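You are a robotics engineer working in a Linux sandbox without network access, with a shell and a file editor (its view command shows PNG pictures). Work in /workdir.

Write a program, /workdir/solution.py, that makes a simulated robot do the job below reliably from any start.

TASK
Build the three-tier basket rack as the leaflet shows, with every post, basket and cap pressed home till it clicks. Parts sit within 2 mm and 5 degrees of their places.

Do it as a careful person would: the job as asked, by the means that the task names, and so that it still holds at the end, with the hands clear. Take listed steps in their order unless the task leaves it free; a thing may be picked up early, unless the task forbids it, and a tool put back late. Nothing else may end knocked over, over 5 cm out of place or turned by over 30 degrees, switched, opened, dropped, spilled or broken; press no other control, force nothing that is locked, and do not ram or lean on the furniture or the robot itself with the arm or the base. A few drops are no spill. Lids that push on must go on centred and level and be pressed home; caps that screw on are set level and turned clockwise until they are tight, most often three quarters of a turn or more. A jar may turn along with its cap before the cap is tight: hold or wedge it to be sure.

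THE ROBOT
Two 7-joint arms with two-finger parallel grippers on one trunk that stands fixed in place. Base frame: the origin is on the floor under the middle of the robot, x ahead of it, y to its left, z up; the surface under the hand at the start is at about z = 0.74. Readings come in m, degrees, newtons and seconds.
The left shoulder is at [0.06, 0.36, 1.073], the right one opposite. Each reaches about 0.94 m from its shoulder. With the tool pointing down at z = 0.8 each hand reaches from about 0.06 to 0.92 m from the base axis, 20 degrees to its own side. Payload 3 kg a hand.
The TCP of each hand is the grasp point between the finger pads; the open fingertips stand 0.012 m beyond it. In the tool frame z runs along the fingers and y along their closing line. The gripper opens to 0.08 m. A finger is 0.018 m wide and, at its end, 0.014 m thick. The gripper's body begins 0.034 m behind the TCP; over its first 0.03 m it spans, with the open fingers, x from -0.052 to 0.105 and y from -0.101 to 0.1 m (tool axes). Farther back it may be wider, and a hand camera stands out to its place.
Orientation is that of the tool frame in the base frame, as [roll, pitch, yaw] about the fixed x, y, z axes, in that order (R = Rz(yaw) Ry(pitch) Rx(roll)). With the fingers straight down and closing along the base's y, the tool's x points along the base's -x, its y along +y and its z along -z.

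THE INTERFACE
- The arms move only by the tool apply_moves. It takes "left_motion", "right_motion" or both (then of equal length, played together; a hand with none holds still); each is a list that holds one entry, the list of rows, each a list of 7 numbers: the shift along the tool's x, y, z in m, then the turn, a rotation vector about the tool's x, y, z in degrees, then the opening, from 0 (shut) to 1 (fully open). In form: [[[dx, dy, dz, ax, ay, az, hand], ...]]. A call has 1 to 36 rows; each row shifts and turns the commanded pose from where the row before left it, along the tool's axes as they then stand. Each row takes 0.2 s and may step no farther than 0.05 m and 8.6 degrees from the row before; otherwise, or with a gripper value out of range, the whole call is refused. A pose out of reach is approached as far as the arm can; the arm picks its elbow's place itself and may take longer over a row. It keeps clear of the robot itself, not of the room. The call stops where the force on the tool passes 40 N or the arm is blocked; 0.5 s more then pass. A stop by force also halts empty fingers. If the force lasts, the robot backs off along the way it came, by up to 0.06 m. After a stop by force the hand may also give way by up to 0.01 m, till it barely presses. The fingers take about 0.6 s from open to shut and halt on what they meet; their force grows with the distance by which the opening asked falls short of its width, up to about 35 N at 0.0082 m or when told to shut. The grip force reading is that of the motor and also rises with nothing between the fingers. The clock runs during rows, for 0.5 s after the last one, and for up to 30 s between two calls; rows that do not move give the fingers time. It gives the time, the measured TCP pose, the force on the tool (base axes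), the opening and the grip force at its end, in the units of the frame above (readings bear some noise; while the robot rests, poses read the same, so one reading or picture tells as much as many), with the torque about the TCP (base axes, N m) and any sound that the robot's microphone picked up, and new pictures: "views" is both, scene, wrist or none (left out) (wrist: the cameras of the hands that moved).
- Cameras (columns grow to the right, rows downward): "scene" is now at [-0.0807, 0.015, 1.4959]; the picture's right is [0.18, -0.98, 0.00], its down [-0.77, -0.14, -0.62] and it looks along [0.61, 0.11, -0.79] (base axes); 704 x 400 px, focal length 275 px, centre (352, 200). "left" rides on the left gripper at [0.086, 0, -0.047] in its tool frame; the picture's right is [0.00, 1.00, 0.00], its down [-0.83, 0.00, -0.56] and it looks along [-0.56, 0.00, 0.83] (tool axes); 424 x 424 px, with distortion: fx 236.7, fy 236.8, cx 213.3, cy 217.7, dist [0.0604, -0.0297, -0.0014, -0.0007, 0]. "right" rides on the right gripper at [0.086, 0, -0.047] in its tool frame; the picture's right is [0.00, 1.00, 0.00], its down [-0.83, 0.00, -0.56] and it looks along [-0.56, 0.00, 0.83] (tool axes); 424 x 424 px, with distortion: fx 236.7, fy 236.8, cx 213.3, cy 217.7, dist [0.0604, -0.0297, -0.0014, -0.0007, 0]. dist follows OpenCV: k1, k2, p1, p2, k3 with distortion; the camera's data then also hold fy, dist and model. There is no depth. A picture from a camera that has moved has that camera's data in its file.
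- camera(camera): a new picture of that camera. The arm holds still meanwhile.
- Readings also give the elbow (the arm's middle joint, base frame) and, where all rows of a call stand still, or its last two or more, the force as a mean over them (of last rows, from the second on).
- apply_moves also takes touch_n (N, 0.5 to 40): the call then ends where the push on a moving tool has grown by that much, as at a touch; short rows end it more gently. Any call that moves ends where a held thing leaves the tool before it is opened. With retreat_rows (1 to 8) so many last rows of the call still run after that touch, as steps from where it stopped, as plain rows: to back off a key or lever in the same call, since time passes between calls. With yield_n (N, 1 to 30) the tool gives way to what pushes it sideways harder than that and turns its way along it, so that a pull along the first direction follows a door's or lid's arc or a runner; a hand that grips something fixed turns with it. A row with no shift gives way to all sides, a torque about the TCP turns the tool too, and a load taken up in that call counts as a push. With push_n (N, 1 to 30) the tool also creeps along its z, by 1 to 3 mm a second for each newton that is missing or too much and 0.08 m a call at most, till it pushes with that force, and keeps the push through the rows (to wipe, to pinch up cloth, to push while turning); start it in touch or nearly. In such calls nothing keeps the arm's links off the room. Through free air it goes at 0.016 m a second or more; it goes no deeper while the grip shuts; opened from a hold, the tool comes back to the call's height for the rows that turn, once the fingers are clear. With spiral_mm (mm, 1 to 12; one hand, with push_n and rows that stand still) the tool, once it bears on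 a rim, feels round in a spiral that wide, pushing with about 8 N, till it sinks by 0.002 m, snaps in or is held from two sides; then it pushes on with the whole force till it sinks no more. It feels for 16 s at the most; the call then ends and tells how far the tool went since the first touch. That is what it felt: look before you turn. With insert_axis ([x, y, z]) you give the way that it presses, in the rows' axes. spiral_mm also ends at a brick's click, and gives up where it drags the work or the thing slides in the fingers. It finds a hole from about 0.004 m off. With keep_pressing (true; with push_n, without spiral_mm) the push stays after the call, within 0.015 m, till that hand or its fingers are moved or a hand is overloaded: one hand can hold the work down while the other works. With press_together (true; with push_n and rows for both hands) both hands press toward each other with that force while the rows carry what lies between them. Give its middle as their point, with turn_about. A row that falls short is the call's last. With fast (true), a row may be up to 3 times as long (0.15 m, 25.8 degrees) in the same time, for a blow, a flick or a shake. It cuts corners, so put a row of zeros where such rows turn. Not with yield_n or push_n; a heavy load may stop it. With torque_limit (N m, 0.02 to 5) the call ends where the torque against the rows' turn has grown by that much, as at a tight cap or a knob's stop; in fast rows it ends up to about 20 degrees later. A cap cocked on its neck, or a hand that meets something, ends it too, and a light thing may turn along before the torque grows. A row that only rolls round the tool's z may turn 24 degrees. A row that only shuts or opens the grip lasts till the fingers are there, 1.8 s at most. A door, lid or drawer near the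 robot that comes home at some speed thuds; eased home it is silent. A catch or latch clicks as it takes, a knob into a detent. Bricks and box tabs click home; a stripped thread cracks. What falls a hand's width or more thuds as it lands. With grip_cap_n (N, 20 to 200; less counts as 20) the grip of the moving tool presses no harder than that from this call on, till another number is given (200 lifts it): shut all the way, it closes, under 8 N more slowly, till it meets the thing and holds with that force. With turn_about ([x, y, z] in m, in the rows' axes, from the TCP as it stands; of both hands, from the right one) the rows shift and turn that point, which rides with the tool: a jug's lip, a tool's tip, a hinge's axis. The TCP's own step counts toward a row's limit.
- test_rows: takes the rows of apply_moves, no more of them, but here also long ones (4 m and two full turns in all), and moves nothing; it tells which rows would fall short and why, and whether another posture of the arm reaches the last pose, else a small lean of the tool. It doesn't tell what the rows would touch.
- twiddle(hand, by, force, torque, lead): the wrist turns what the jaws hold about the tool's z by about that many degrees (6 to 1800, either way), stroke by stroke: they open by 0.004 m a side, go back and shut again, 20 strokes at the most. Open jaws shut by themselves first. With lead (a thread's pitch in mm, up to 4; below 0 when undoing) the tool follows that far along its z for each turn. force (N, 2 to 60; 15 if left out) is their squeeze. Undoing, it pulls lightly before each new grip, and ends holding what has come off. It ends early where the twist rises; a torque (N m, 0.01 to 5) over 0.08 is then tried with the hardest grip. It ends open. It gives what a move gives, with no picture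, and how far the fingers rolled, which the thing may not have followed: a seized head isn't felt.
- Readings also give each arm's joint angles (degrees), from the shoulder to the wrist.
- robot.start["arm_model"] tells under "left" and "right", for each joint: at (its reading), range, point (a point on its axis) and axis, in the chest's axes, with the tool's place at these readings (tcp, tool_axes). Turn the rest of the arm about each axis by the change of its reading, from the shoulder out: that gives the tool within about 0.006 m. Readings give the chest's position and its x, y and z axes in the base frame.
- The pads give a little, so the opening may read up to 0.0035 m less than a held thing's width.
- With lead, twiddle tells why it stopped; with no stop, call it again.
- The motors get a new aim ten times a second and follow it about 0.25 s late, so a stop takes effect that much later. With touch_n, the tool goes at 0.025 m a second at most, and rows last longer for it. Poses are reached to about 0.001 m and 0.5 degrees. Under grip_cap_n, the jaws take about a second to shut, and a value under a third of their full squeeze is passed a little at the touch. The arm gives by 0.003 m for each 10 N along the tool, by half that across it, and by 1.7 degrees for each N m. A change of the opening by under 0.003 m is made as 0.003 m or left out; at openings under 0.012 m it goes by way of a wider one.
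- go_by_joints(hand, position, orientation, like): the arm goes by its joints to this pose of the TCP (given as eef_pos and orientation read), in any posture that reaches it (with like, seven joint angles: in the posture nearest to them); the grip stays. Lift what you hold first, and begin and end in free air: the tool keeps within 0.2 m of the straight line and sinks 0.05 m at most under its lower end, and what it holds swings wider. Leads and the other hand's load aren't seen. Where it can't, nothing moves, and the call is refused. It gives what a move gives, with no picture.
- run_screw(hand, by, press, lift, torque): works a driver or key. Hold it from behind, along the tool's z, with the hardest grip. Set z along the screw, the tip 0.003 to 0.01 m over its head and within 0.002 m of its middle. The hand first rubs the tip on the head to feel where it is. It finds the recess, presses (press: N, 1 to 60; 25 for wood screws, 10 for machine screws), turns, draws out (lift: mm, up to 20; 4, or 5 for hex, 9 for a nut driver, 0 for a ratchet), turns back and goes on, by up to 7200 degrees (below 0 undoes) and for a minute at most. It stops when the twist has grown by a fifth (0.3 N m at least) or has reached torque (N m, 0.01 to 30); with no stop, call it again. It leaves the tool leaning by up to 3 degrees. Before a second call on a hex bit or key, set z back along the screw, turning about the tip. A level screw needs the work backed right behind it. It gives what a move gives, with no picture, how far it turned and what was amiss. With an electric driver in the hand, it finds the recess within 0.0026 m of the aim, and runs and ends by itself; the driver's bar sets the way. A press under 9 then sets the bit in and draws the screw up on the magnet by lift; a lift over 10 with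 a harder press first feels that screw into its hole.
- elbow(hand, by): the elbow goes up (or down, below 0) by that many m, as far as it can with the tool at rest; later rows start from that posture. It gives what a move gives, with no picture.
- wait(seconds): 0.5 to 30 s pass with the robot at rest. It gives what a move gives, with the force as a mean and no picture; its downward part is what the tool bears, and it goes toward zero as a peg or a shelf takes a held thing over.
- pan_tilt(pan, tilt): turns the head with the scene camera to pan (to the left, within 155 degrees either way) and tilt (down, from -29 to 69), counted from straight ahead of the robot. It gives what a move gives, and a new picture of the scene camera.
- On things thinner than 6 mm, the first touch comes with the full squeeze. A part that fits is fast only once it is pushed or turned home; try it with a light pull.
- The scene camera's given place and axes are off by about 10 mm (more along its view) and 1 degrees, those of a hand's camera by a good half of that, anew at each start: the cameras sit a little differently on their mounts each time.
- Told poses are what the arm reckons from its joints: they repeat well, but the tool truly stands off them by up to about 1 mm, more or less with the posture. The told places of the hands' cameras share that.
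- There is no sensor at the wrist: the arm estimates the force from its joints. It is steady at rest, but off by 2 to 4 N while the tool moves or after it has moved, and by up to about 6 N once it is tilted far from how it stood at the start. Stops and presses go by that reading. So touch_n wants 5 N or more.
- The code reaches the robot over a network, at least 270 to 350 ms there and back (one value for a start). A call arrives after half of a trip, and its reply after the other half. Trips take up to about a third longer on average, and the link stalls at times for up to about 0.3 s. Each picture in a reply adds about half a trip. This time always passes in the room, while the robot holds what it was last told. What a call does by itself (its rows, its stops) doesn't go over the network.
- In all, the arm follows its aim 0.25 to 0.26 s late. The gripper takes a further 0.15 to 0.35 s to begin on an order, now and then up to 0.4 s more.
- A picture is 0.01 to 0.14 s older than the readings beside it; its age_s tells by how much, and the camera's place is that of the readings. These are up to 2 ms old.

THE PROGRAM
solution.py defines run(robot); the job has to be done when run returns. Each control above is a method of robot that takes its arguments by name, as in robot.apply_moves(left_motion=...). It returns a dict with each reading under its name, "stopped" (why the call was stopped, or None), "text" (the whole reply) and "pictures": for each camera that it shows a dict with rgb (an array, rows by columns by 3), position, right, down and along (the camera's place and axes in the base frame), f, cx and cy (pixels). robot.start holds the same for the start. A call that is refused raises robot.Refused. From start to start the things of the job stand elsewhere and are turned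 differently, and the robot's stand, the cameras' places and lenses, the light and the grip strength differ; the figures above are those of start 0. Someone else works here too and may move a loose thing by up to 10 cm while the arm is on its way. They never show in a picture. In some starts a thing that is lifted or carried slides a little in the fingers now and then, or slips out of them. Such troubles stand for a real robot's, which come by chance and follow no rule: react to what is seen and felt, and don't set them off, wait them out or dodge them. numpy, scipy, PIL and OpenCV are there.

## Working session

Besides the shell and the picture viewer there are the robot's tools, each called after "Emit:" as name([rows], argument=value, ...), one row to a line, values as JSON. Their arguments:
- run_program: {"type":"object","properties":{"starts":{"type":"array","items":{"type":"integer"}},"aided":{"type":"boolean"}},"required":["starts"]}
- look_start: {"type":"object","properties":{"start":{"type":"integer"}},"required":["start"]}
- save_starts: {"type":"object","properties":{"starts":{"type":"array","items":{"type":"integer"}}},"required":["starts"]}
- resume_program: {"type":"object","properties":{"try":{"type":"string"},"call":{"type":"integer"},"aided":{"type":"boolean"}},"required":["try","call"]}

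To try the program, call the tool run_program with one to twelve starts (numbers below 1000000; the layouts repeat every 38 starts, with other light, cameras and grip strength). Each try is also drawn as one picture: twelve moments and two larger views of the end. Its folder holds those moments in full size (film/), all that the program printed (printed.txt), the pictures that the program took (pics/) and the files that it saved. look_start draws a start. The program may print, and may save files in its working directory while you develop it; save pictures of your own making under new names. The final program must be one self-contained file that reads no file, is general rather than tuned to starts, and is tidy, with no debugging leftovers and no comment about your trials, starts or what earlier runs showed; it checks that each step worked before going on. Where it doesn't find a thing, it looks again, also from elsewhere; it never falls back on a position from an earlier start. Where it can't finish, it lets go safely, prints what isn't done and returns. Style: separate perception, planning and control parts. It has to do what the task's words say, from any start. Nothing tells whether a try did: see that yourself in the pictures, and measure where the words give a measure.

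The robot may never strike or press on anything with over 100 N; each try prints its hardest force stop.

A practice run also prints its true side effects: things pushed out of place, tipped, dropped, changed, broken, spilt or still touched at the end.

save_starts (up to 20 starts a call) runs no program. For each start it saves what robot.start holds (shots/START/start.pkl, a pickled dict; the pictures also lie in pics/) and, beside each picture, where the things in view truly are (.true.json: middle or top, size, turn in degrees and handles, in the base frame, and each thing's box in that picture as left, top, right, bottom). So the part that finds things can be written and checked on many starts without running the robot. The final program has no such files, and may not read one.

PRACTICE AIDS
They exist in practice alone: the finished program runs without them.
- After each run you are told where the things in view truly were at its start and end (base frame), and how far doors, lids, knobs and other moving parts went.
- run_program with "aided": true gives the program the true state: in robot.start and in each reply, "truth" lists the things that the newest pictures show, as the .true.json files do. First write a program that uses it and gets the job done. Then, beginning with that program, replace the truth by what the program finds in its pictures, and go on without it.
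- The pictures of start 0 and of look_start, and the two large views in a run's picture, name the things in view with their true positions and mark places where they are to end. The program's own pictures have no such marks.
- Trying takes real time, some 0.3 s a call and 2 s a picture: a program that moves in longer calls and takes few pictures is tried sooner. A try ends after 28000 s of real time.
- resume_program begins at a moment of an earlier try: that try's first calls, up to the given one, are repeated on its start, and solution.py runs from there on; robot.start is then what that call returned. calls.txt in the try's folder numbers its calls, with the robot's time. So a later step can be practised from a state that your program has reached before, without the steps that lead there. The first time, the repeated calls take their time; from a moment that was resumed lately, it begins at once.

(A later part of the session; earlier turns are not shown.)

```bash
cd /workdir/dev; ls -la . src; cat build.py; cat py; cat src/00_head.py src/10_view.py
```

```text
.:
total 92
drwxr-xr-x 3 agent agent  4096 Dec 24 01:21 .
drwxr-xr-x 7 agent agent  4096 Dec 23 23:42 ..
-rw-r--r-- 1 agent agent  2699 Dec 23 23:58 base.py
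-rw-r--r-- 1 agent agent   317 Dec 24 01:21 build.py
-rw-r--r-- 1 agent agent  1562 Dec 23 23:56 cam.py
-rw-r--r-- 1 agent agent  2145 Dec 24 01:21 data.py
-rw-r--r-- 1 agent agent  7997 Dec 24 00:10 exp_head.py
-rw-r--r-- 1 agent agent  2077 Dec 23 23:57 grid.py
-rw-r--r-- 1 agent agent   770 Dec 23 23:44 mont.py
-rwxr-xr-x 1 agent agent   137 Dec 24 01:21 py
-rw-r--r-- 1 agent agent 39035 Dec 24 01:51 sol.py
drwxr-xr-x 2 agent agent  4096 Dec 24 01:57 src

src:
total 88
drwxr-xr-x 2 agent agent  4096 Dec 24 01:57 .
drwxr-xr-x 3 agent agent  4096 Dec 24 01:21 ..
-rw-r--r-- 1 agent agent  5010 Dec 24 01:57 00_head.py
-rw-r--r-- 1 agent agent  6431 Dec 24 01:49 10_view.py
-rw-r--r-- 1 agent agent  9382 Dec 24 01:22 11_basket.py
-rw-r--r-- 1 agent agent  9840 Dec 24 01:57 12_parts.py
-rw-r--r-- 1 agent agent  6913 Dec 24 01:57 13_survey.py
-rw-r--r-- 1 agent agent  2199 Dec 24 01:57 20_reach.py
-rw-r--r-- 1 agent agent  8298 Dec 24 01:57 21_world.py
-rw-r--r-- 1 agent agent 12257 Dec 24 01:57 22_plans.py
-rw-r--r-- 1 agent agent  3742 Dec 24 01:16 30_arm.py
import sys,glob,os
os.chdir('/workdir/dev')
src=''.join(open(f).read() for f in sorted(glob.glob('src/*.py')))
open('/workdir/dev/sol.py','w').write(src.rstrip()+'\n')
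if len(sys.argv)>1:
    open('/workdir/solution.py','w').write(src.rstrip()+'\n'+''.join('\n\n'+open(f).read() for f in sys.argv[1:] if f!='final'))
#!/bin/bash
cd /workdir/dev; python3 build.py; PYTHONPATH=$PYTHONPATH:/workdir/dev OMP_NUM_THREADS=1 OPENBLAS_NUM_THREADS=1 python3 "$@"
"""Builds the three-tier basket rack in the order of its leaflet.

Blue basket, four posts, pink basket, four posts, yellow basket, four caps, two dividers.
The file has four parts: geometry, perception, planning and control. Lengths are in metres,
angles in degrees unless they are rotation vectors, and poses are 4 x 4 matrices.
"""
import itertools
from dataclasses import dataclass, field, replace

import cv2
import numpy as np
from scipy import ndimage
from scipy.optimize import least_squares, minimize
from scipy.spatial import cKDTree
from scipy.spatial.transform import Rotation

# ======================================================================================
# Geometry: the parts, the hand, and poses
# ======================================================================================

UP = np.array([0.0, 0.0, 1.0])
TABLE_GUESS = 0.74
BOARD_HEIGHT = 0.009

# A basket's frame lies in the middle of its perforated floor, with x along its length.
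BASKET_HALF = np.array([0.116, 0.074])
HOLE_PITCH = np.array([0.013464, 0.0132])
HOLE_INDEX = np.array([(i, j) for i in np.arange(13) - 6 for j in np.arange(8) - 3.5
                       if not (i == 0 and abs(j) < 1)])
HOLES = np.column_stack([HOLE_INDEX * HOLE_PITCH, np.zeros(len(HOLE_INDEX))])
SOCKET_HEIGHT = 0.044
SOCKETS = np.array([(x * 0.1044, y * 0.0623, SOCKET_HEIGHT) for x in (1, -1) for y in (1, -1)])
RIM_HEIGHT, RIM_MIDDLE = 0.037, 0.0682
SLOT_OFFSET = 0.0337
FLOOR_HALF_THICKNESS = 0.0015
FOOT_HEIGHT = 0.010
TIER_PITCH = 0.088

# Posts and caps have their frame at the tip of the spigot, with z along their axis.
# A profile is a list of (radius, height) rings.
POST_PROFILE = np.array([(0.007, 0), (0.007, 0.012), (0.0083, 0.012), (0.0083, 0.088)])
CAP_PROFILE = np.array([(0.0069, 0), (0.0069, 0.010), (0.0107, 0.010), (0.0101, 0.021),
                        (0.007, 0.023), (0.002, 0.024)])
POST_LENGTH = 0.088
SPIGOTS = {'post': 0.012, 'cap': 0.010}

# A divider's frame lies in the middle of its lower edge, with x along that edge.
DIVIDER_HEIGHT, DIVIDER_SHOULDER = 0.050, 0.037

# A board's frame lies under the middle of its divider, with x pointing to the row of posts.
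BOARD_LOW, BOARD_HIGH = np.array([-0.035, -0.13]), np.array([0.23, 0.13])
BOARD_POSTS = np.array([(0.058, y, 0) for y in (-0.09, -0.03, 0.03, 0.09)])
BOARD_RINGS = np.array([(0.003, y, 0) for y in (-0.105, 0.105)])

SHOULDERS = {'left': np.array([0.06, 0.36, 1.073]), 'right': np.array([0.06, -0.36, 1.073])}
SIDES = {'left': 1, 'right': -1}
FULL_GAP = 0.08
FINGERTIP = 0.012
CAMERA_PLACE = np.array([0.086, 0.0, -0.047])
FINGERS_DOWN = np.diag([-1.0, 1.0, -1.0])


def log(*items):  #DBG
    print(*items)  #DBG


def fmt(pose):  #DBG
    a = Rotation.from_matrix(pose[:3, :3]).as_euler('xyz', degrees=True)  #DBG
    return '(%.1f %.1f %.1f | %.1f %.1f %.1f)' % (*(pose[:3, 3] * 1e3), *a)  #DBG


def frame(position=(0, 0, 0), rotvec=(0, 0, 0)):
    pose = np.eye(4)
    pose[:3, :3] = Rotation.from_rotvec(rotvec).as_matrix()
    pose[:3, 3] = position
    return pose


def level_frame(position, yaw):
    return frame(position, np.radians(yaw) * UP)


def axis_frame(position, axis):
    """The frame at position whose z is the given axis."""
    hinge = np.cross(UP, axis)
    sine = np.linalg.norm(hinge)
    return frame(position, np.arctan2(sine, axis[2]) * (hinge / sine if sine > 1e-9 else np.eye(3)[0]))


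def transform(pose, points):
    return np.asarray(points, float) @ pose[:3, :3].T + pose[:3, 3]


def inverse(pose):
    return np.linalg.inv(pose)


def shifted(pose, shift):
    """The pose moved by a shift given in the base frame."""
    return frame(shift) @ pose


def at_height(pose, z):
    return shifted(pose, (z - pose[2, 3]) * UP)


def yaw_of(pose):
    return np.degrees(np.arctan2(pose[1, 0], pose[0, 0]))


def tilt_of(pose):
    return np.degrees(np.arccos(np.clip(pose[2, 2], -1, 1)))


def wrap(angle, period=360):
    return (angle + period / 2) % period - period / 2


def unit(vector):
    return np.asarray(vector, float) / np.linalg.norm(vector, axis=-1, keepdims=True)


def difference(pose, other):
    """Distance and angle between two poses."""
    turn = Rotation.from_matrix(pose[:3, :3].T @ other[:3, :3])
    return np.linalg.norm(pose[:3, 3] - other[:3, 3]), np.degrees(turn.magnitude())


def tool_pose(position, yaw=0.0, lean=0.0, roll=0.0):
    """Fingers down, turned by yaw; a positive lean raises the side of the hand camera."""
    pose = level_frame(position, yaw)
    pose[:3, :3] = pose[:3, :3] @ FINGERS_DOWN
    return pose @ frame(rotvec=np.radians([roll, lean, 0]))


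def tool_angles(pose):
    """The yaw, lean and roll that tool_pose takes to give this orientation."""
    _, _, z, w = Rotation.from_matrix(pose[:3, :3] @ FINGERS_DOWN).as_quat()
    yaw = wrap(np.degrees(2 * np.arctan2(z, w)))
    swing = Rotation.from_matrix(tool_pose((0, 0, 0), yaw)[:3, :3].T @ pose[:3, :3])
    roll, lean, _ = swing.as_rotvec(degrees=True)
    return np.array([yaw, lean, roll])


# ======================================================================================
# Perception: pictures
# ======================================================================================

def box(low, high):
    return np.array(list(itertools.product(*zip(low, high))), float)


def ramp(values, low, high):
    return np.clip((values - low) / (high - low), 0, 1)


def blur(image, sigma):
    return cv2.GaussianBlur(image, (0, 0), sigma)


def finger_corners(gap, side):
    """Corners of the two convex pieces of a finger, its end and its strut, in the tool frame."""
    end = box((-0.010, gap / 2, -0.010), (0.010, gap / 2 + 0.015, FINGERTIP))
    strut = np.vstack([box((-0.010, gap / 2 + 0.001, -0.010), (0.010, gap / 2 + 0.017, -0.006)),
                       box((-0.012, gap / 2 + 0.004, -0.046), (0.012, gap / 2 + 0.028, -0.024))])
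    return [piece * [1, side, 1] for piece in (end, strut)]


class View:
    """A picture of a hand camera, placed with the arm's current estimate of its mount."""

    def __init__(self, picture, arm):
        self.arm, self.tool, self.gap = arm, arm.pose.copy(), arm.gap
        self.rgb = np.asarray(picture['rgb'], np.float32)
        axes = np.column_stack([picture['right'], picture['down'], picture['along']])
        self.told = frame(picture['position'], Rotation.from_matrix(axes).as_rotvec())
        self.focal = np.array([picture['f'], picture.get('fy', picture['f'])], float)
        self.centre = np.array([picture['cx'], picture['cy']], float)
        self.distortion = np.array(picture.get('dist', np.zeros(5)), float)
        red, green, blue = np.moveaxis(self.rgb, 2, 0)
        self.light = (red + green + blue) / 3
        total = 3 * self.light + 40
        self.warmth, self.rosiness = (red - blue) / total, (red - 2 * green + blue) / total
        self.find_wood_and_grey()
        self.update()

    def find_wood_and_grey(self):
        """Soft masks of bare wood and of colourless things, with the wood as the white balance."""
        woody = (np.abs(self.warmth - 0.22) < 0.09) & (np.abs(self.rosiness) < 0.05)
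        warmth, rosiness, light = (np.median(image[woody]) if woody.sum() > 2000 else usual for
                                   image, usual in ((self.warmth, 0.2), (self.rosiness, 0), (self.light, 110)))
        cooler = warmth - self.warmth
        neutral = 1 - ramp(np.abs(self.rosiness - rosiness), 0.04, 0.10)
        self.wood = neutral * (1 - ramp(np.abs(cooler), 0.08, 0.13))
        self.grey = neutral * ramp(cooler, 0.03, 0.16) * (1 - ramp(cooler, 0.28, 0.36))
        self.pale = self.grey * ramp(self.light / light, 0.55, 1.0)

    def update(self):
        """Takes over the arm's estimate of the camera mount, and masks the fingers."""
        self.camera = self.told @ frame(self.arm.mount[:3], self.arm.mount[3:])
        self.position = self.camera[:3, 3]
        pieces = [transform(self.tool, piece) for side in (1, -1)
                  for piece in finger_corners(self.gap, side)]
        margin = 3 if self.arm.mount.any() else 31
        self.clear = 1 - cv2.dilate(self.silhouette(*pieces), np.ones((margin, margin)))

    def project(self, points, camera=None):
        camera = self.camera if camera is None else camera
        local = (np.asarray(points, float) - camera[:3, 3]) @ camera[:3, :3]
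        depth = np.maximum(local[..., 2], 1e-4)
        x, y = local[..., 0] / depth, local[..., 1] / depth
        k1, k2, p1, p2, _ = self.distortion
        r2 = np.minimum(x * x + y * y, 2.5)
        radial, inside = 1 + k1 * r2 + k2 * r2 * r2, r2 < 2.5
        u = x * radial + inside * (2 * p1 * x * y + p2 * (r2 + 2 * x * x))
        v = y * radial + inside * (p1 * (r2 + 2 * y * y) + 2 * p2 * x * y)
        return np.clip(np.stack([u, v], -1) * self.focal + self.centre, -5000, 5000)

    def rays(self, pixels):
        matrix = np.array([[self.focal[0], 0, self.centre[0]], [0, self.focal[1], self.centre[1]],
                           [0, 0, 1]])
        flat = cv2.undistortPoints(np.asarray(pixels, float).reshape(-1, 1, 2), matrix,
                                   self.distortion).reshape(-1, 2)
        return unit(np.column_stack([flat, np.ones(len(flat))]) @ self.camera[:3, :3].T)

    def on_plane(self, pixels, z):
        rays = self.rays(pixels)
        return self.position + rays * ((z - self.position[2]) / np.minimum(rays[:, 2:], -0.05))

    def sample(self, image, points):
        """The image's values where the points appear; zero outside the picture."""
        return sample_pixels(image, self.project(points))

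    def sees(self, points):
        return self.sample(self.clear, points) > 0.99

    def silhouette(self, *bodies):
        """The picture mask of convex bodies, each given by its corners."""
        mask = np.zeros(self.light.shape, np.uint8)
        for corners in bodies:
            hull = cv2.convexHull(np.round(self.project(corners) * 16).astype(np.int32))
            cv2.fillConvexPoly(mask, hull, 1, shift=4)
        return mask.astype(np.float32)

    def tint(self, colour):
        """An image that is high on a basket of this colour, and low on wood."""
        return {'blue': -self.warmth, 'pink': self.rosiness, 'yellow': -self.rosiness}[colour]

    def coloured(self, colour):
        warmth, rosiness = blur(self.warmth, 0.8), blur(self.rosiness, 0.8)
        if colour == 'blue':
            return warmth < -0.13
        if colour == 'pink':
            return (rosiness > 0.09) & (rosiness > 0.62 * warmth)
        return (rosiness < -0.09) & (warmth > 0.2)


def sample_pixels(image, pixels):
    flat = np.asarray(pixels, np.float32).reshape(-1, 2)
    padded = np.pad(flat, ((0, -len(flat) % 256), (0, 0))).reshape(-1, 256, 2)
    values = cv2.remap(image, padded, None, cv2.INTER_LINEAR, borderValue=0)
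    values = values.reshape(-1, *image.shape[2:])[:len(flat)]
    return values.reshape(*np.shape(pixels)[:-1], *image.shape[2:])


def plane_grid(low, high, step, z=0.0):
    """Points of a level grid, indexed [x, y]."""
    xs, ys = (np.arange(a, b + step / 2, step) for a, b in zip(low, high))
    return np.stack(np.meshgrid(xs, ys, [z], indexing='ij'), -1)[:, :, 0]


def peaks(score, spacing, threshold):
    """Indices of the local maxima, the highest first."""
    found = np.argwhere((score == ndimage.maximum_filter(score, spacing)) & (score > threshold))
    return found[np.argsort(-score[tuple(found.T)])]
```

```bash
cd /workdir/dev; cat src/11_basket.py src/12_parts.py
```

```text
# ======================================================================================
# Perception: baskets
# ======================================================================================

BASKET_HULL = np.vstack([box((-0.116, -0.068, 0.026), (0.116, 0.068, SOCKET_HEIGHT)),
                         box((-0.110, -0.074, 0.026), (0.110, 0.074, SOCKET_HEIGHT)),
                         box((-0.096, -0.056, -0.001), (0.096, 0.056, 0.0))])


@dataclass
class Sighting:
    """A basket's pose in one view, with the floor holes that gave it."""
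    view: View
    pose: np.ndarray
    holes: np.ndarray
    pixels: np.ndarray


def basket_mask(view, colour):
    mask = view.coloured(colour) * view.clear
    mask = cv2.morphologyEx(mask.astype(np.uint8), cv2.MORPH_CLOSE, np.ones((7, 7)))
    return ndimage.binary_fill_holes(mask).astype(np.float32)


def overlap(view, mask, pose):
    """Intersection over union of a mask and a basket's silhouette, where the view is clear."""
    model = view.silhouette(transform(pose, BASKET_HULL)) * view.clear
    shared = float(np.vdot(model, mask))
    return shared / max(model.sum() + mask.sum() - shared, 1.0)


def basket_outlines(view, colour, floor_z):
    """Rough poses of coloured patches that have a basket's outline, as (quality, pose)."""
    labels, count = ndimage.label(basket_mask(view, colour))
    found = []
    for label in np.flatnonzero(np.bincount(labels.ravel(), minlength=2)[1:] > 1200) + 1:
        mask = (labels == label).astype(np.float32)
        points = view.on_plane(np.argwhere(mask)[::7, ::-1], floor_z + 0.035)
        (x, y), (first, second), angle = cv2.minAreaRect(points[:, :2].astype(np.float32) * 1000)
        if not 100 < max(first, second) < 340:
            continue

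        def place(values):
            return level_frame((values[0] / 500, values[1] / 500, floor_z), values[2])

        starts = [np.array([x / 2, y / 2, angle + turn]) for turn in (0, 90)]
        fits = [minimize(lambda values: -overlap(view, mask, place(values)), start,
                         method='Nelder-Mead',
                         options={'initial_simplex': np.vstack([start, start + 6 * np.eye(3)]),
                                  'xatol': 0.5, 'fatol': 0.003, 'maxfev': 70})
                for start in starts]
        best = min(fits, key=lambda fit: fit.fun)
        seen = view.sees(transform(place(best.x), np.vstack([SOCKETS, HOLES[::12]]))).mean()
        found.append((-best.fun - 0.3 * (1 - seen), place(best.x)))
    return sorted((item for item in found if item[0] > 0.7), key=lambda item: -item[0])


def hole_centres(view, colour, pose):
    """Centres of hole-like spots, in the floor plane of a basket at this rough pose."""
    step = 0.00075
    grid = plane_grid((-0.12, -0.085), (0.12, 0.085), step)
    pixels = view.project(transform(pose, grid))
    tint = sample_pixels(view.tint(colour), pixels)
    response = blur(tint, 0.0055 / step) - blur(tint, 0.00225 / step)
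    usable = cv2.erode(sample_pixels(view.clear, pixels), np.ones((15, 15)), borderValue=0) > 0.99
    inside = sample_pixels(basket_mask(view, colour), pixels) > 0.5
    spots = peaks(response, 11, 0.008)
    spots = spots[(usable & inside)[tuple(spots.T)]]
    if len(spots) < 12:
        return np.zeros((0, 2))
    strength = response[tuple(spots.T)]
    i, j = spots[strength > 0.3 * np.median(strength[:40])].T
    middle = response[i, j]
    offsets = [0.5 * (a - b) / np.minimum(a + b - 2 * middle, -1e-9) for a, b in
               ((response[i - 1, j], response[i + 1, j]), (response[i, j - 1], response[i, j + 1]))]
    return grid[i, j, :2] + step * np.column_stack(offsets)


def grow_lattice(points, seed):
    """Numbers the points that lie on one square lattice with the seed: (chosen, indices)."""
    scaled = (points - seed) / HOLE_PITCH
    lifted = np.column_stack([scaled, np.ones(len(scaled))])
    index = scaled
    for radius in (1.5, 2.5, 3.5, 5, 8, 13, 13):
        nearest = np.round(index)
        chosen = (np.linalg.norm(index - nearest, axis=1) < (0.3 if radius < 3 else 0.2)) \
            & (np.linalg.norm(nearest, axis=1) < radius)
        if chosen.sum() < 5 or np.linalg.matrix_rank(lifted[chosen], 0.5) < 3:
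            return np.zeros(len(points), bool), nearest
        warp = cv2.findHomography(scaled[chosen], nearest[chosen])[0] if chosen.sum() > 24 else None
        if warp is None:
            index = lifted @ np.linalg.lstsq(lifted[chosen], nearest[chosen], rcond=None)[0]
        else:
            index = cv2.perspectiveTransform(scaled[None], warp)[0]
    return chosen, nearest


def holes_in_sight(view, pose, holes):
    """Which holes neither the basket's walls nor the fingers hide."""
    toward = transform(inverse(pose), view.position) - holes
    at_rim = holes + toward * (0.041 / np.maximum(toward[:, 2:], 1e-3))
    return (np.abs(at_rim[:, :2]) < [0.099, 0.057]).all(1) & view.sees(transform(pose, holes))


def solve_pose(view, pose, holes, pixels, level=False):
    """The pose near the given one that puts the holes on their pixels, and the misses."""
    if level:
        pose = level_frame(pose[:3, 3], yaw_of(pose))

    def place(values):
        return pose @ frame(values[:3], (0, 0, values[3]) if level else values[3:])

    fit = least_squares(lambda values: (view.project(transform(place(values), holes)) - pixels).ravel(),
                        np.zeros(4 if level else 6), loss='cauchy', f_scale=0.6, x_scale=1e-3,
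                        max_nfev=25)
    return place(fit.x), np.linalg.norm(fit.fun.reshape(-1, 2), axis=1)


def match_floor(view, colour, pose):
    """Matches the floor's holes near a rough pose; the outline tells which hole is which."""
    points = hole_centres(view, colour, pose)
    if len(points) < 16:
        return None
    crowd = np.array([len(near) for near in cKDTree(points).query_ball_point(points, 0.03)])
    seeds = points[np.argsort(np.linalg.norm(points, axis=1) * 100 - crowd)[:5]]
    (chosen, index), seed = max(((grow_lattice(points, seed), seed) for seed in seeds),
                                key=lambda item: item[0][0].sum())
    if chosen.sum() < 16:
        return None
    index = index[chosen] + np.round(seed / HOLE_PITCH - [0, 0.5]) + [0, 0.5]
    pixels = view.project(transform(pose, np.pad(points[chosen], ((0, 0), (0, 1)))))
    holes = np.pad(index * HOLE_PITCH, ((0, 0), (0, 1)))
    pose, misses = solve_pose(view, pose, holes, pixels)
    trust = 1 / (1 + (misses / (3 * np.median(misses))) ** 4)
    mask = basket_mask(view, colour)
    mask *= cv2.dilate(view.silhouette(transform(pose, BASKET_HULL)), np.ones((61, 61)))
    choices = []
    for offset in itertools.product(range(-2, 3), repeat=2):
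        moved = pose @ frame((*(offset * HOLE_PITCH), 0))
        same = np.abs((index - offset)[:, None] - HOLE_INDEX).sum(2) < 0.1
        missed = (holes_in_sight(view, moved, HOLES) & ~same.any(0)).sum()
        in_solid_middle = (np.abs(index - offset) < 0.6).all(1)
        score = trust @ (same.any(1) - 4.0 * in_solid_middle) - missed + 200 * overlap(view, mask, moved)
        choices.append((score, moved, same, missed))
    _, pose, same, missed = max(choices, key=lambda choice: choice[0])
    spot, hole = np.nonzero(same & holes_in_sight(view, pose, HOLES))
    if len(spot) < max(16, 0.8 * missed) or overlap(view, mask, pose) < 0.55:
        return None
    return Sighting(view, pose, HOLES[hole], pixels[spot])


def sight_basket(view, colour, guess, level=False):
    """The basket's exact pose, starting from a rough one; None if it is not there."""
    sighting = match_floor(view, colour, guess)
    sighting = sighting and match_floor(view, colour, sighting.pose)
    if sighting is None:
        return None
    sighting.pose, misses = solve_pose(view, sighting.pose, sighting.holes, sighting.pixels, level)
    return sighting if np.median(misses) < 1.2 or level else None


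def search_basket(view, colour, guess, level=False):
    """As sight_basket, but tries the whole picture if the basket is not at the guess."""
    sighting = sight_basket(view, colour, guess, level)
    if sighting is None:
        for _, pose in basket_outlines(view, colour, guess[2, 3]):
            pose = level_frame(pose[:3, 3], yaw_of(guess) + wrap(yaw_of(pose) - yaw_of(guess), 180))
            sighting = sighting or sight_basket(view, colour, pose, level)
    return sighting


def solve_mount(sightings, floor_z, floor_doubt):
    """Hand-eye calibration from views of one basket that stands level.

    Returns the camera's offset from its told place, the basket's pose and the mean miss in pixels.
    """
    first = sightings[0].pose

    def place(values):
        return level_frame(first[:3, 3] + values[6:9], yaw_of(first) + np.degrees(values[9]))

    def misses(values):
        offset = frame(values[:3], values[3:6])
        return np.concatenate([(s.view.project(transform(place(values), s.holes), s.view.told @ offset)
                                - s.pixels).ravel() * 0.15 for s in sightings]
                              + [values[:3] / 0.006, values[3:6] / 0.015,
                                 [(place(values)[2, 3] - floor_z) / floor_doubt]])

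    fit = least_squares(misses, np.zeros(10), loss='soft_l1', x_scale=1e-3, max_nfev=40)
    return fit.x[:6], place(fit.x), np.sqrt(np.mean(fit.fun[:-7] ** 2)) / 0.15


# ======================================================================================
# Perception: posts, caps and dividers from close by
# ======================================================================================

def rings(profile, count=24):
    angles = np.arange(count) * 2 * np.pi / count
    return np.array([(r * np.cos(a), r * np.sin(a), z) for r, z in profile for a in angles])


def plate(*edges):
    """A thin upright plate through the given (half width, height) edges."""
    return np.array([(x * half, y, z) for half, z in edges for x in (1, -1) for y in (0.001, -0.001)])


# The convex pieces of each part.
BODIES = {'post': [rings(POST_PROFILE[:2]), rings(POST_PROFILE[2:])],
          'cap': [rings(CAP_PROFILE[:2]), rings(CAP_PROFILE[2:])],
          'cap in ring': [rings([(0.0105, 0), (0.0105, 0.006)]), rings(CAP_PROFILE[2:])],
          'divider': [plate((0.051, 0), (0.058, DIVIDER_SHOULDER)),
                      plate((0.022, DIVIDER_SHOULDER), (0.016, DIVIDER_HEIGHT))]}
MIDDLES = {kind: np.vstack(bodies)[:, 2].max() / 2 * UP for kind, bodies in BODIES.items()}


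def outline(view, kind, pose, lowest=-1.0):
    """Visible points of a part's silhouette in its own frame, and their normals in the picture.

    Points below the height `lowest` on the part are left out, as a holder may hide them.
    """
    hulls = []
    for body in BODIES[kind]:
        pixels = view.project(transform(pose, body))
        order = cv2.convexHull(pixels.astype(np.float32), returnPoints=False).ravel()
        sides = np.roll(pixels[order], -1, 0) - pixels[order]
        hulls.append((body[order], pixels[order], sides, unit(sides[:, ::-1] * [1, -1] + 1e-9)))
    anchors, normals = [], []
    for number, (corners, pixels, sides, outward) in enumerate(hulls):
        along = np.r_[0, np.cumsum(np.linalg.norm(sides, axis=1))]
        places = np.interp(np.linspace(0, along[-1], int(np.clip(along[-1] / 2, 8, 150)), endpoint=False),
                           along, np.arange(len(along)))
        side, part = places.astype(int), (places % 1)[:, None]
        points = corners[side] * (1 - part) + np.roll(corners, -1, 0)[side] * part
        beside = view.project(transform(pose, points)) + 1.5 * outward[side]
        _, others, _, walls = hulls[1 - number]
        free = ((beside[:, None] - others) * walls).sum(2).max(1) > 0
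        free &= (points[:, 2] >= lowest) & (sample_pixels(view.clear, beside) > 0.99)
        anchors.append(points[free])
        normals.append(outward[side][free])
    return np.vstack(anchors), np.vstack(normals)


def contrast(views, kind, pose, shifts=((0, 0, 0),), lowest=-1.0):
    """How much greyer the silhouette is inside than outside, for each shift of the part."""
    scores = []
    for view in views:
        anchors, normals = outline(view, kind, pose, lowest)
        if len(anchors) > 10:
            pixels = view.project(transform(pose, anchors) + np.asarray(shifts)[:, None])
            depths = (0.8, 1.6) if kind == 'divider' else (1.5, 3.0)
            scores.append(np.mean([sample_pixels(view.grey, pixels - depth * normals)
                                   - sample_pixels(view.grey, pixels + (depth + 0.5) * normals)
                                   for depth in depths], axis=(0, 2)))
    return np.mean(scores, 0) if scores else np.zeros(len(shifts))


def best_shift(views, kind, pose, reach, step, lowest=-1.0):
    """The level shift of the pose that suits the pictures best, as (contrast, pose)."""
    shifts = plane_grid((-reach, -reach), (reach, reach), step).reshape(-1, 3)
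    scores = contrast(views, kind, pose, shifts, lowest)
    return scores.max(), shifted(pose, shifts[scores.argmax()])


def nearest_edges(view, pixels, normals, reach):
    """Along each normal, the pixel where grey ends most sharply, and how sure that edge is."""
    steps = np.arange(-reach - 2, reach + 2.1, 0.5)
    lines = pixels[:, None] + steps[:, None] * normals[:, None]
    colour = np.stack([sample_pixels(view.warmth, lines), sample_pixels(view.rosiness, lines),
                       0.25 * np.log(sample_pixels(view.light, lines) + 15)], -1)
    sharpness = np.linalg.norm(colour[:, 5:-3] - colour[:, 3:-5], axis=2)
    grey = sample_pixels(view.grey, lines)
    drop = np.maximum(grey[:, :-8] - grey[:, 8:], 0)
    strength = (sharpness * drop) ** 4 + 1e-20
    peak = strength.argmax(1)
    strength *= np.abs(np.arange(strength.shape[1]) - peak[:, None]) <= 3
    offsets = strength @ steps[4:-4] / strength.sum(1)
    return pixels + offsets[:, None] * normals, ramp(drop[np.arange(len(peak)), peak], 0.1, 0.5)


def fit_outline(views, kind, prior, doubts, start=None, pivot=None, lowest=-1.0, reaches=(4, 3, 2)):
    """Draws a part's silhouette onto the edges in the pictures.

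    `doubts` are the prior's standard deviations: three shifts along the prior's axes and three
    turns in degrees about the pivot. Returns the pose, and the share of the outline that fits.
    """
    pivot = frame(MIDDLES[kind] if pivot is None else pivot)
    scale = np.r_[doubts[:3], np.radians(doubts[3:])]

    def place(values):
        return prior @ pivot @ frame(*np.split(values[:6] * scale, 2)) @ inverse(pivot)

    offset = inverse(prior @ pivot) @ (prior if start is None else start) @ pivot
    values = np.r_[np.r_[offset[:3, 3], Rotation.from_matrix(offset[:3, :3]).as_rotvec()] / scale, 0]
    for reach in reaches:
        pose, matches = place(values), []
        for view in views:
            anchors, normals = outline(view, kind, pose, lowest)
            if len(anchors) > 10:
                edges, sure = nearest_edges(view, view.project(transform(pose, anchors)), normals, reach)
                matches.append((view, anchors, normals, edges, sure))
        if not matches:
            return pose, 0.0

        def misses(values):
            return np.concatenate([((view.project(transform(place(values), anchors)) - edges)
                                    * normals).sum(1) + 0.5 * values[6]
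                                   for view, anchors, normals, edges, _ in matches])

        sure = np.concatenate([match[4] for match in matches])
        miss = misses(values)
        slopes = np.column_stack([misses(values + 0.01 * step) - miss for step in np.eye(7)]) / 0.01
        change = np.zeros(7)
        for _ in range(6):
            weighted = slopes.T * (0.7 * sure / (1 + ((miss + slopes @ change) / (0.25 * reach)) ** 2))
            change = -np.linalg.solve(weighted @ slopes + np.eye(7), weighted @ miss + values)
        values = values + change
    return place(values), float(np.mean((np.abs(misses(values)) < 1.0) * (sure > 0.3)))


def sight_post(views, guess):
    """The exact pose of a post that stands near the guess, or None."""
    score, pose = best_shift(views, 'post', guess, 0.016, 0.001, lowest=0.025)
    pose, share = fit_outline(views, 'post', pose, (0.003, 0.003, 0.0003, 0.7, 0.7, 0.01), lowest=0.025)
    return pose if score > 0.25 and share > 0.55 else None


def sight_divider(views, guess):
    """The exact pose of a divider that stands near the guess, or None."""
    _, pose = max((best_shift(views, 'divider', guess @ frame(rotvec=np.radians(turn) * UP),
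                              0.012, 0.0015, lowest=0.018) for turn in range(-6, 7, 3)),
                  key=lambda item: item[0])
    pose, share = fit_outline(views, 'divider', pose, (0.003, 0.003, 0.0005, 2, 0.5, 3), lowest=0.018)
    return pose if share > 0.45 else None


def resting_axes():
    """The directions that the axis of a cap at rest can have."""
    tilts, turns = np.radians([69, 90, 134]), np.radians(np.arange(0, 360, 20))
    return [UP, -UP] + [np.array([np.sin(t) * np.cos(a), np.sin(t) * np.sin(a), np.cos(t)])
                        for t in tilts for a in turns]


def centred(kind, middle, axis):
    return axis_frame(middle, axis) @ frame(-MIDDLES[kind])


def sight_cap(views, spot, surfaces):
    """The pose of a cap that rests on one of the surfaces near the spot, or None."""
    choices = []
    for surface in surfaces:
        upright = frame(np.r_[spot[:2], surface])
        middle = transform(best_shift(views, 'cap', upright, 0.018, 0.0015)[1], MIDDLES['cap'])
        for kind, axis in [('cap in ring', UP)] + [('cap', axis) for axis in resting_axes()]:
            choices.append((*best_shift(views, kind, centred(kind, middle, axis), 0.004, 0.001), kind))
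    fits = []
    for _, pose, kind in sorted(choices, key=lambda choice: -choice[0])[:6]:
        turn = 1.5 if abs(pose[2, 2]) > 0.99 else 5
        pose, share = fit_outline(views, kind, pose, (0.001, 0.001, 0.001, turn, turn, 0.01), reaches=(3, 2))
        fits.append((share + contrast(views, kind, pose)[0], pose))
    quality, pose = max(fits, key=lambda fit: fit[0])
    log('   cap fits', [(round(q, 2), round(tilt_of(p)), round(p[2, 3], 4)) for q, p in fits])  #DBG
    return pose if quality > 0.9 else None


def follow(view, kind, pose):
    """The pose of a resting part after a small shift, or None if it is no longer there."""
    _, start = best_shift([view], kind, pose, 0.006, 0.001)
    pose, share = fit_outline([view], kind, start, (0.001, 0.001, 0.0004, 1, 1, 0.01), reaches=(3, 2))
    log('   follow', round(share, 2), fmt(pose))  #DBG
    return pose if share > 0.4 else None


def sight_held(view, kind, held):
    """A post's or cap's pose in the tool frame, starting from the expected one, or None."""
    grip = transform(inverse(held), (0, 0, 0.003)) * UP
    pose, share = fit_outline([view], kind, view.tool @ held, (0.001, 0.0007, 0.0005, 0.5, 0.8, 0.01),
                              pivot=grip, reaches=(6, 4, 3, 2))
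    log('   held', round(share, 2), fmt(held), '->', fmt(inverse(view.tool) @ pose))  #DBG
    return inverse(view.tool) @ pose if share > 0.4 else None
```

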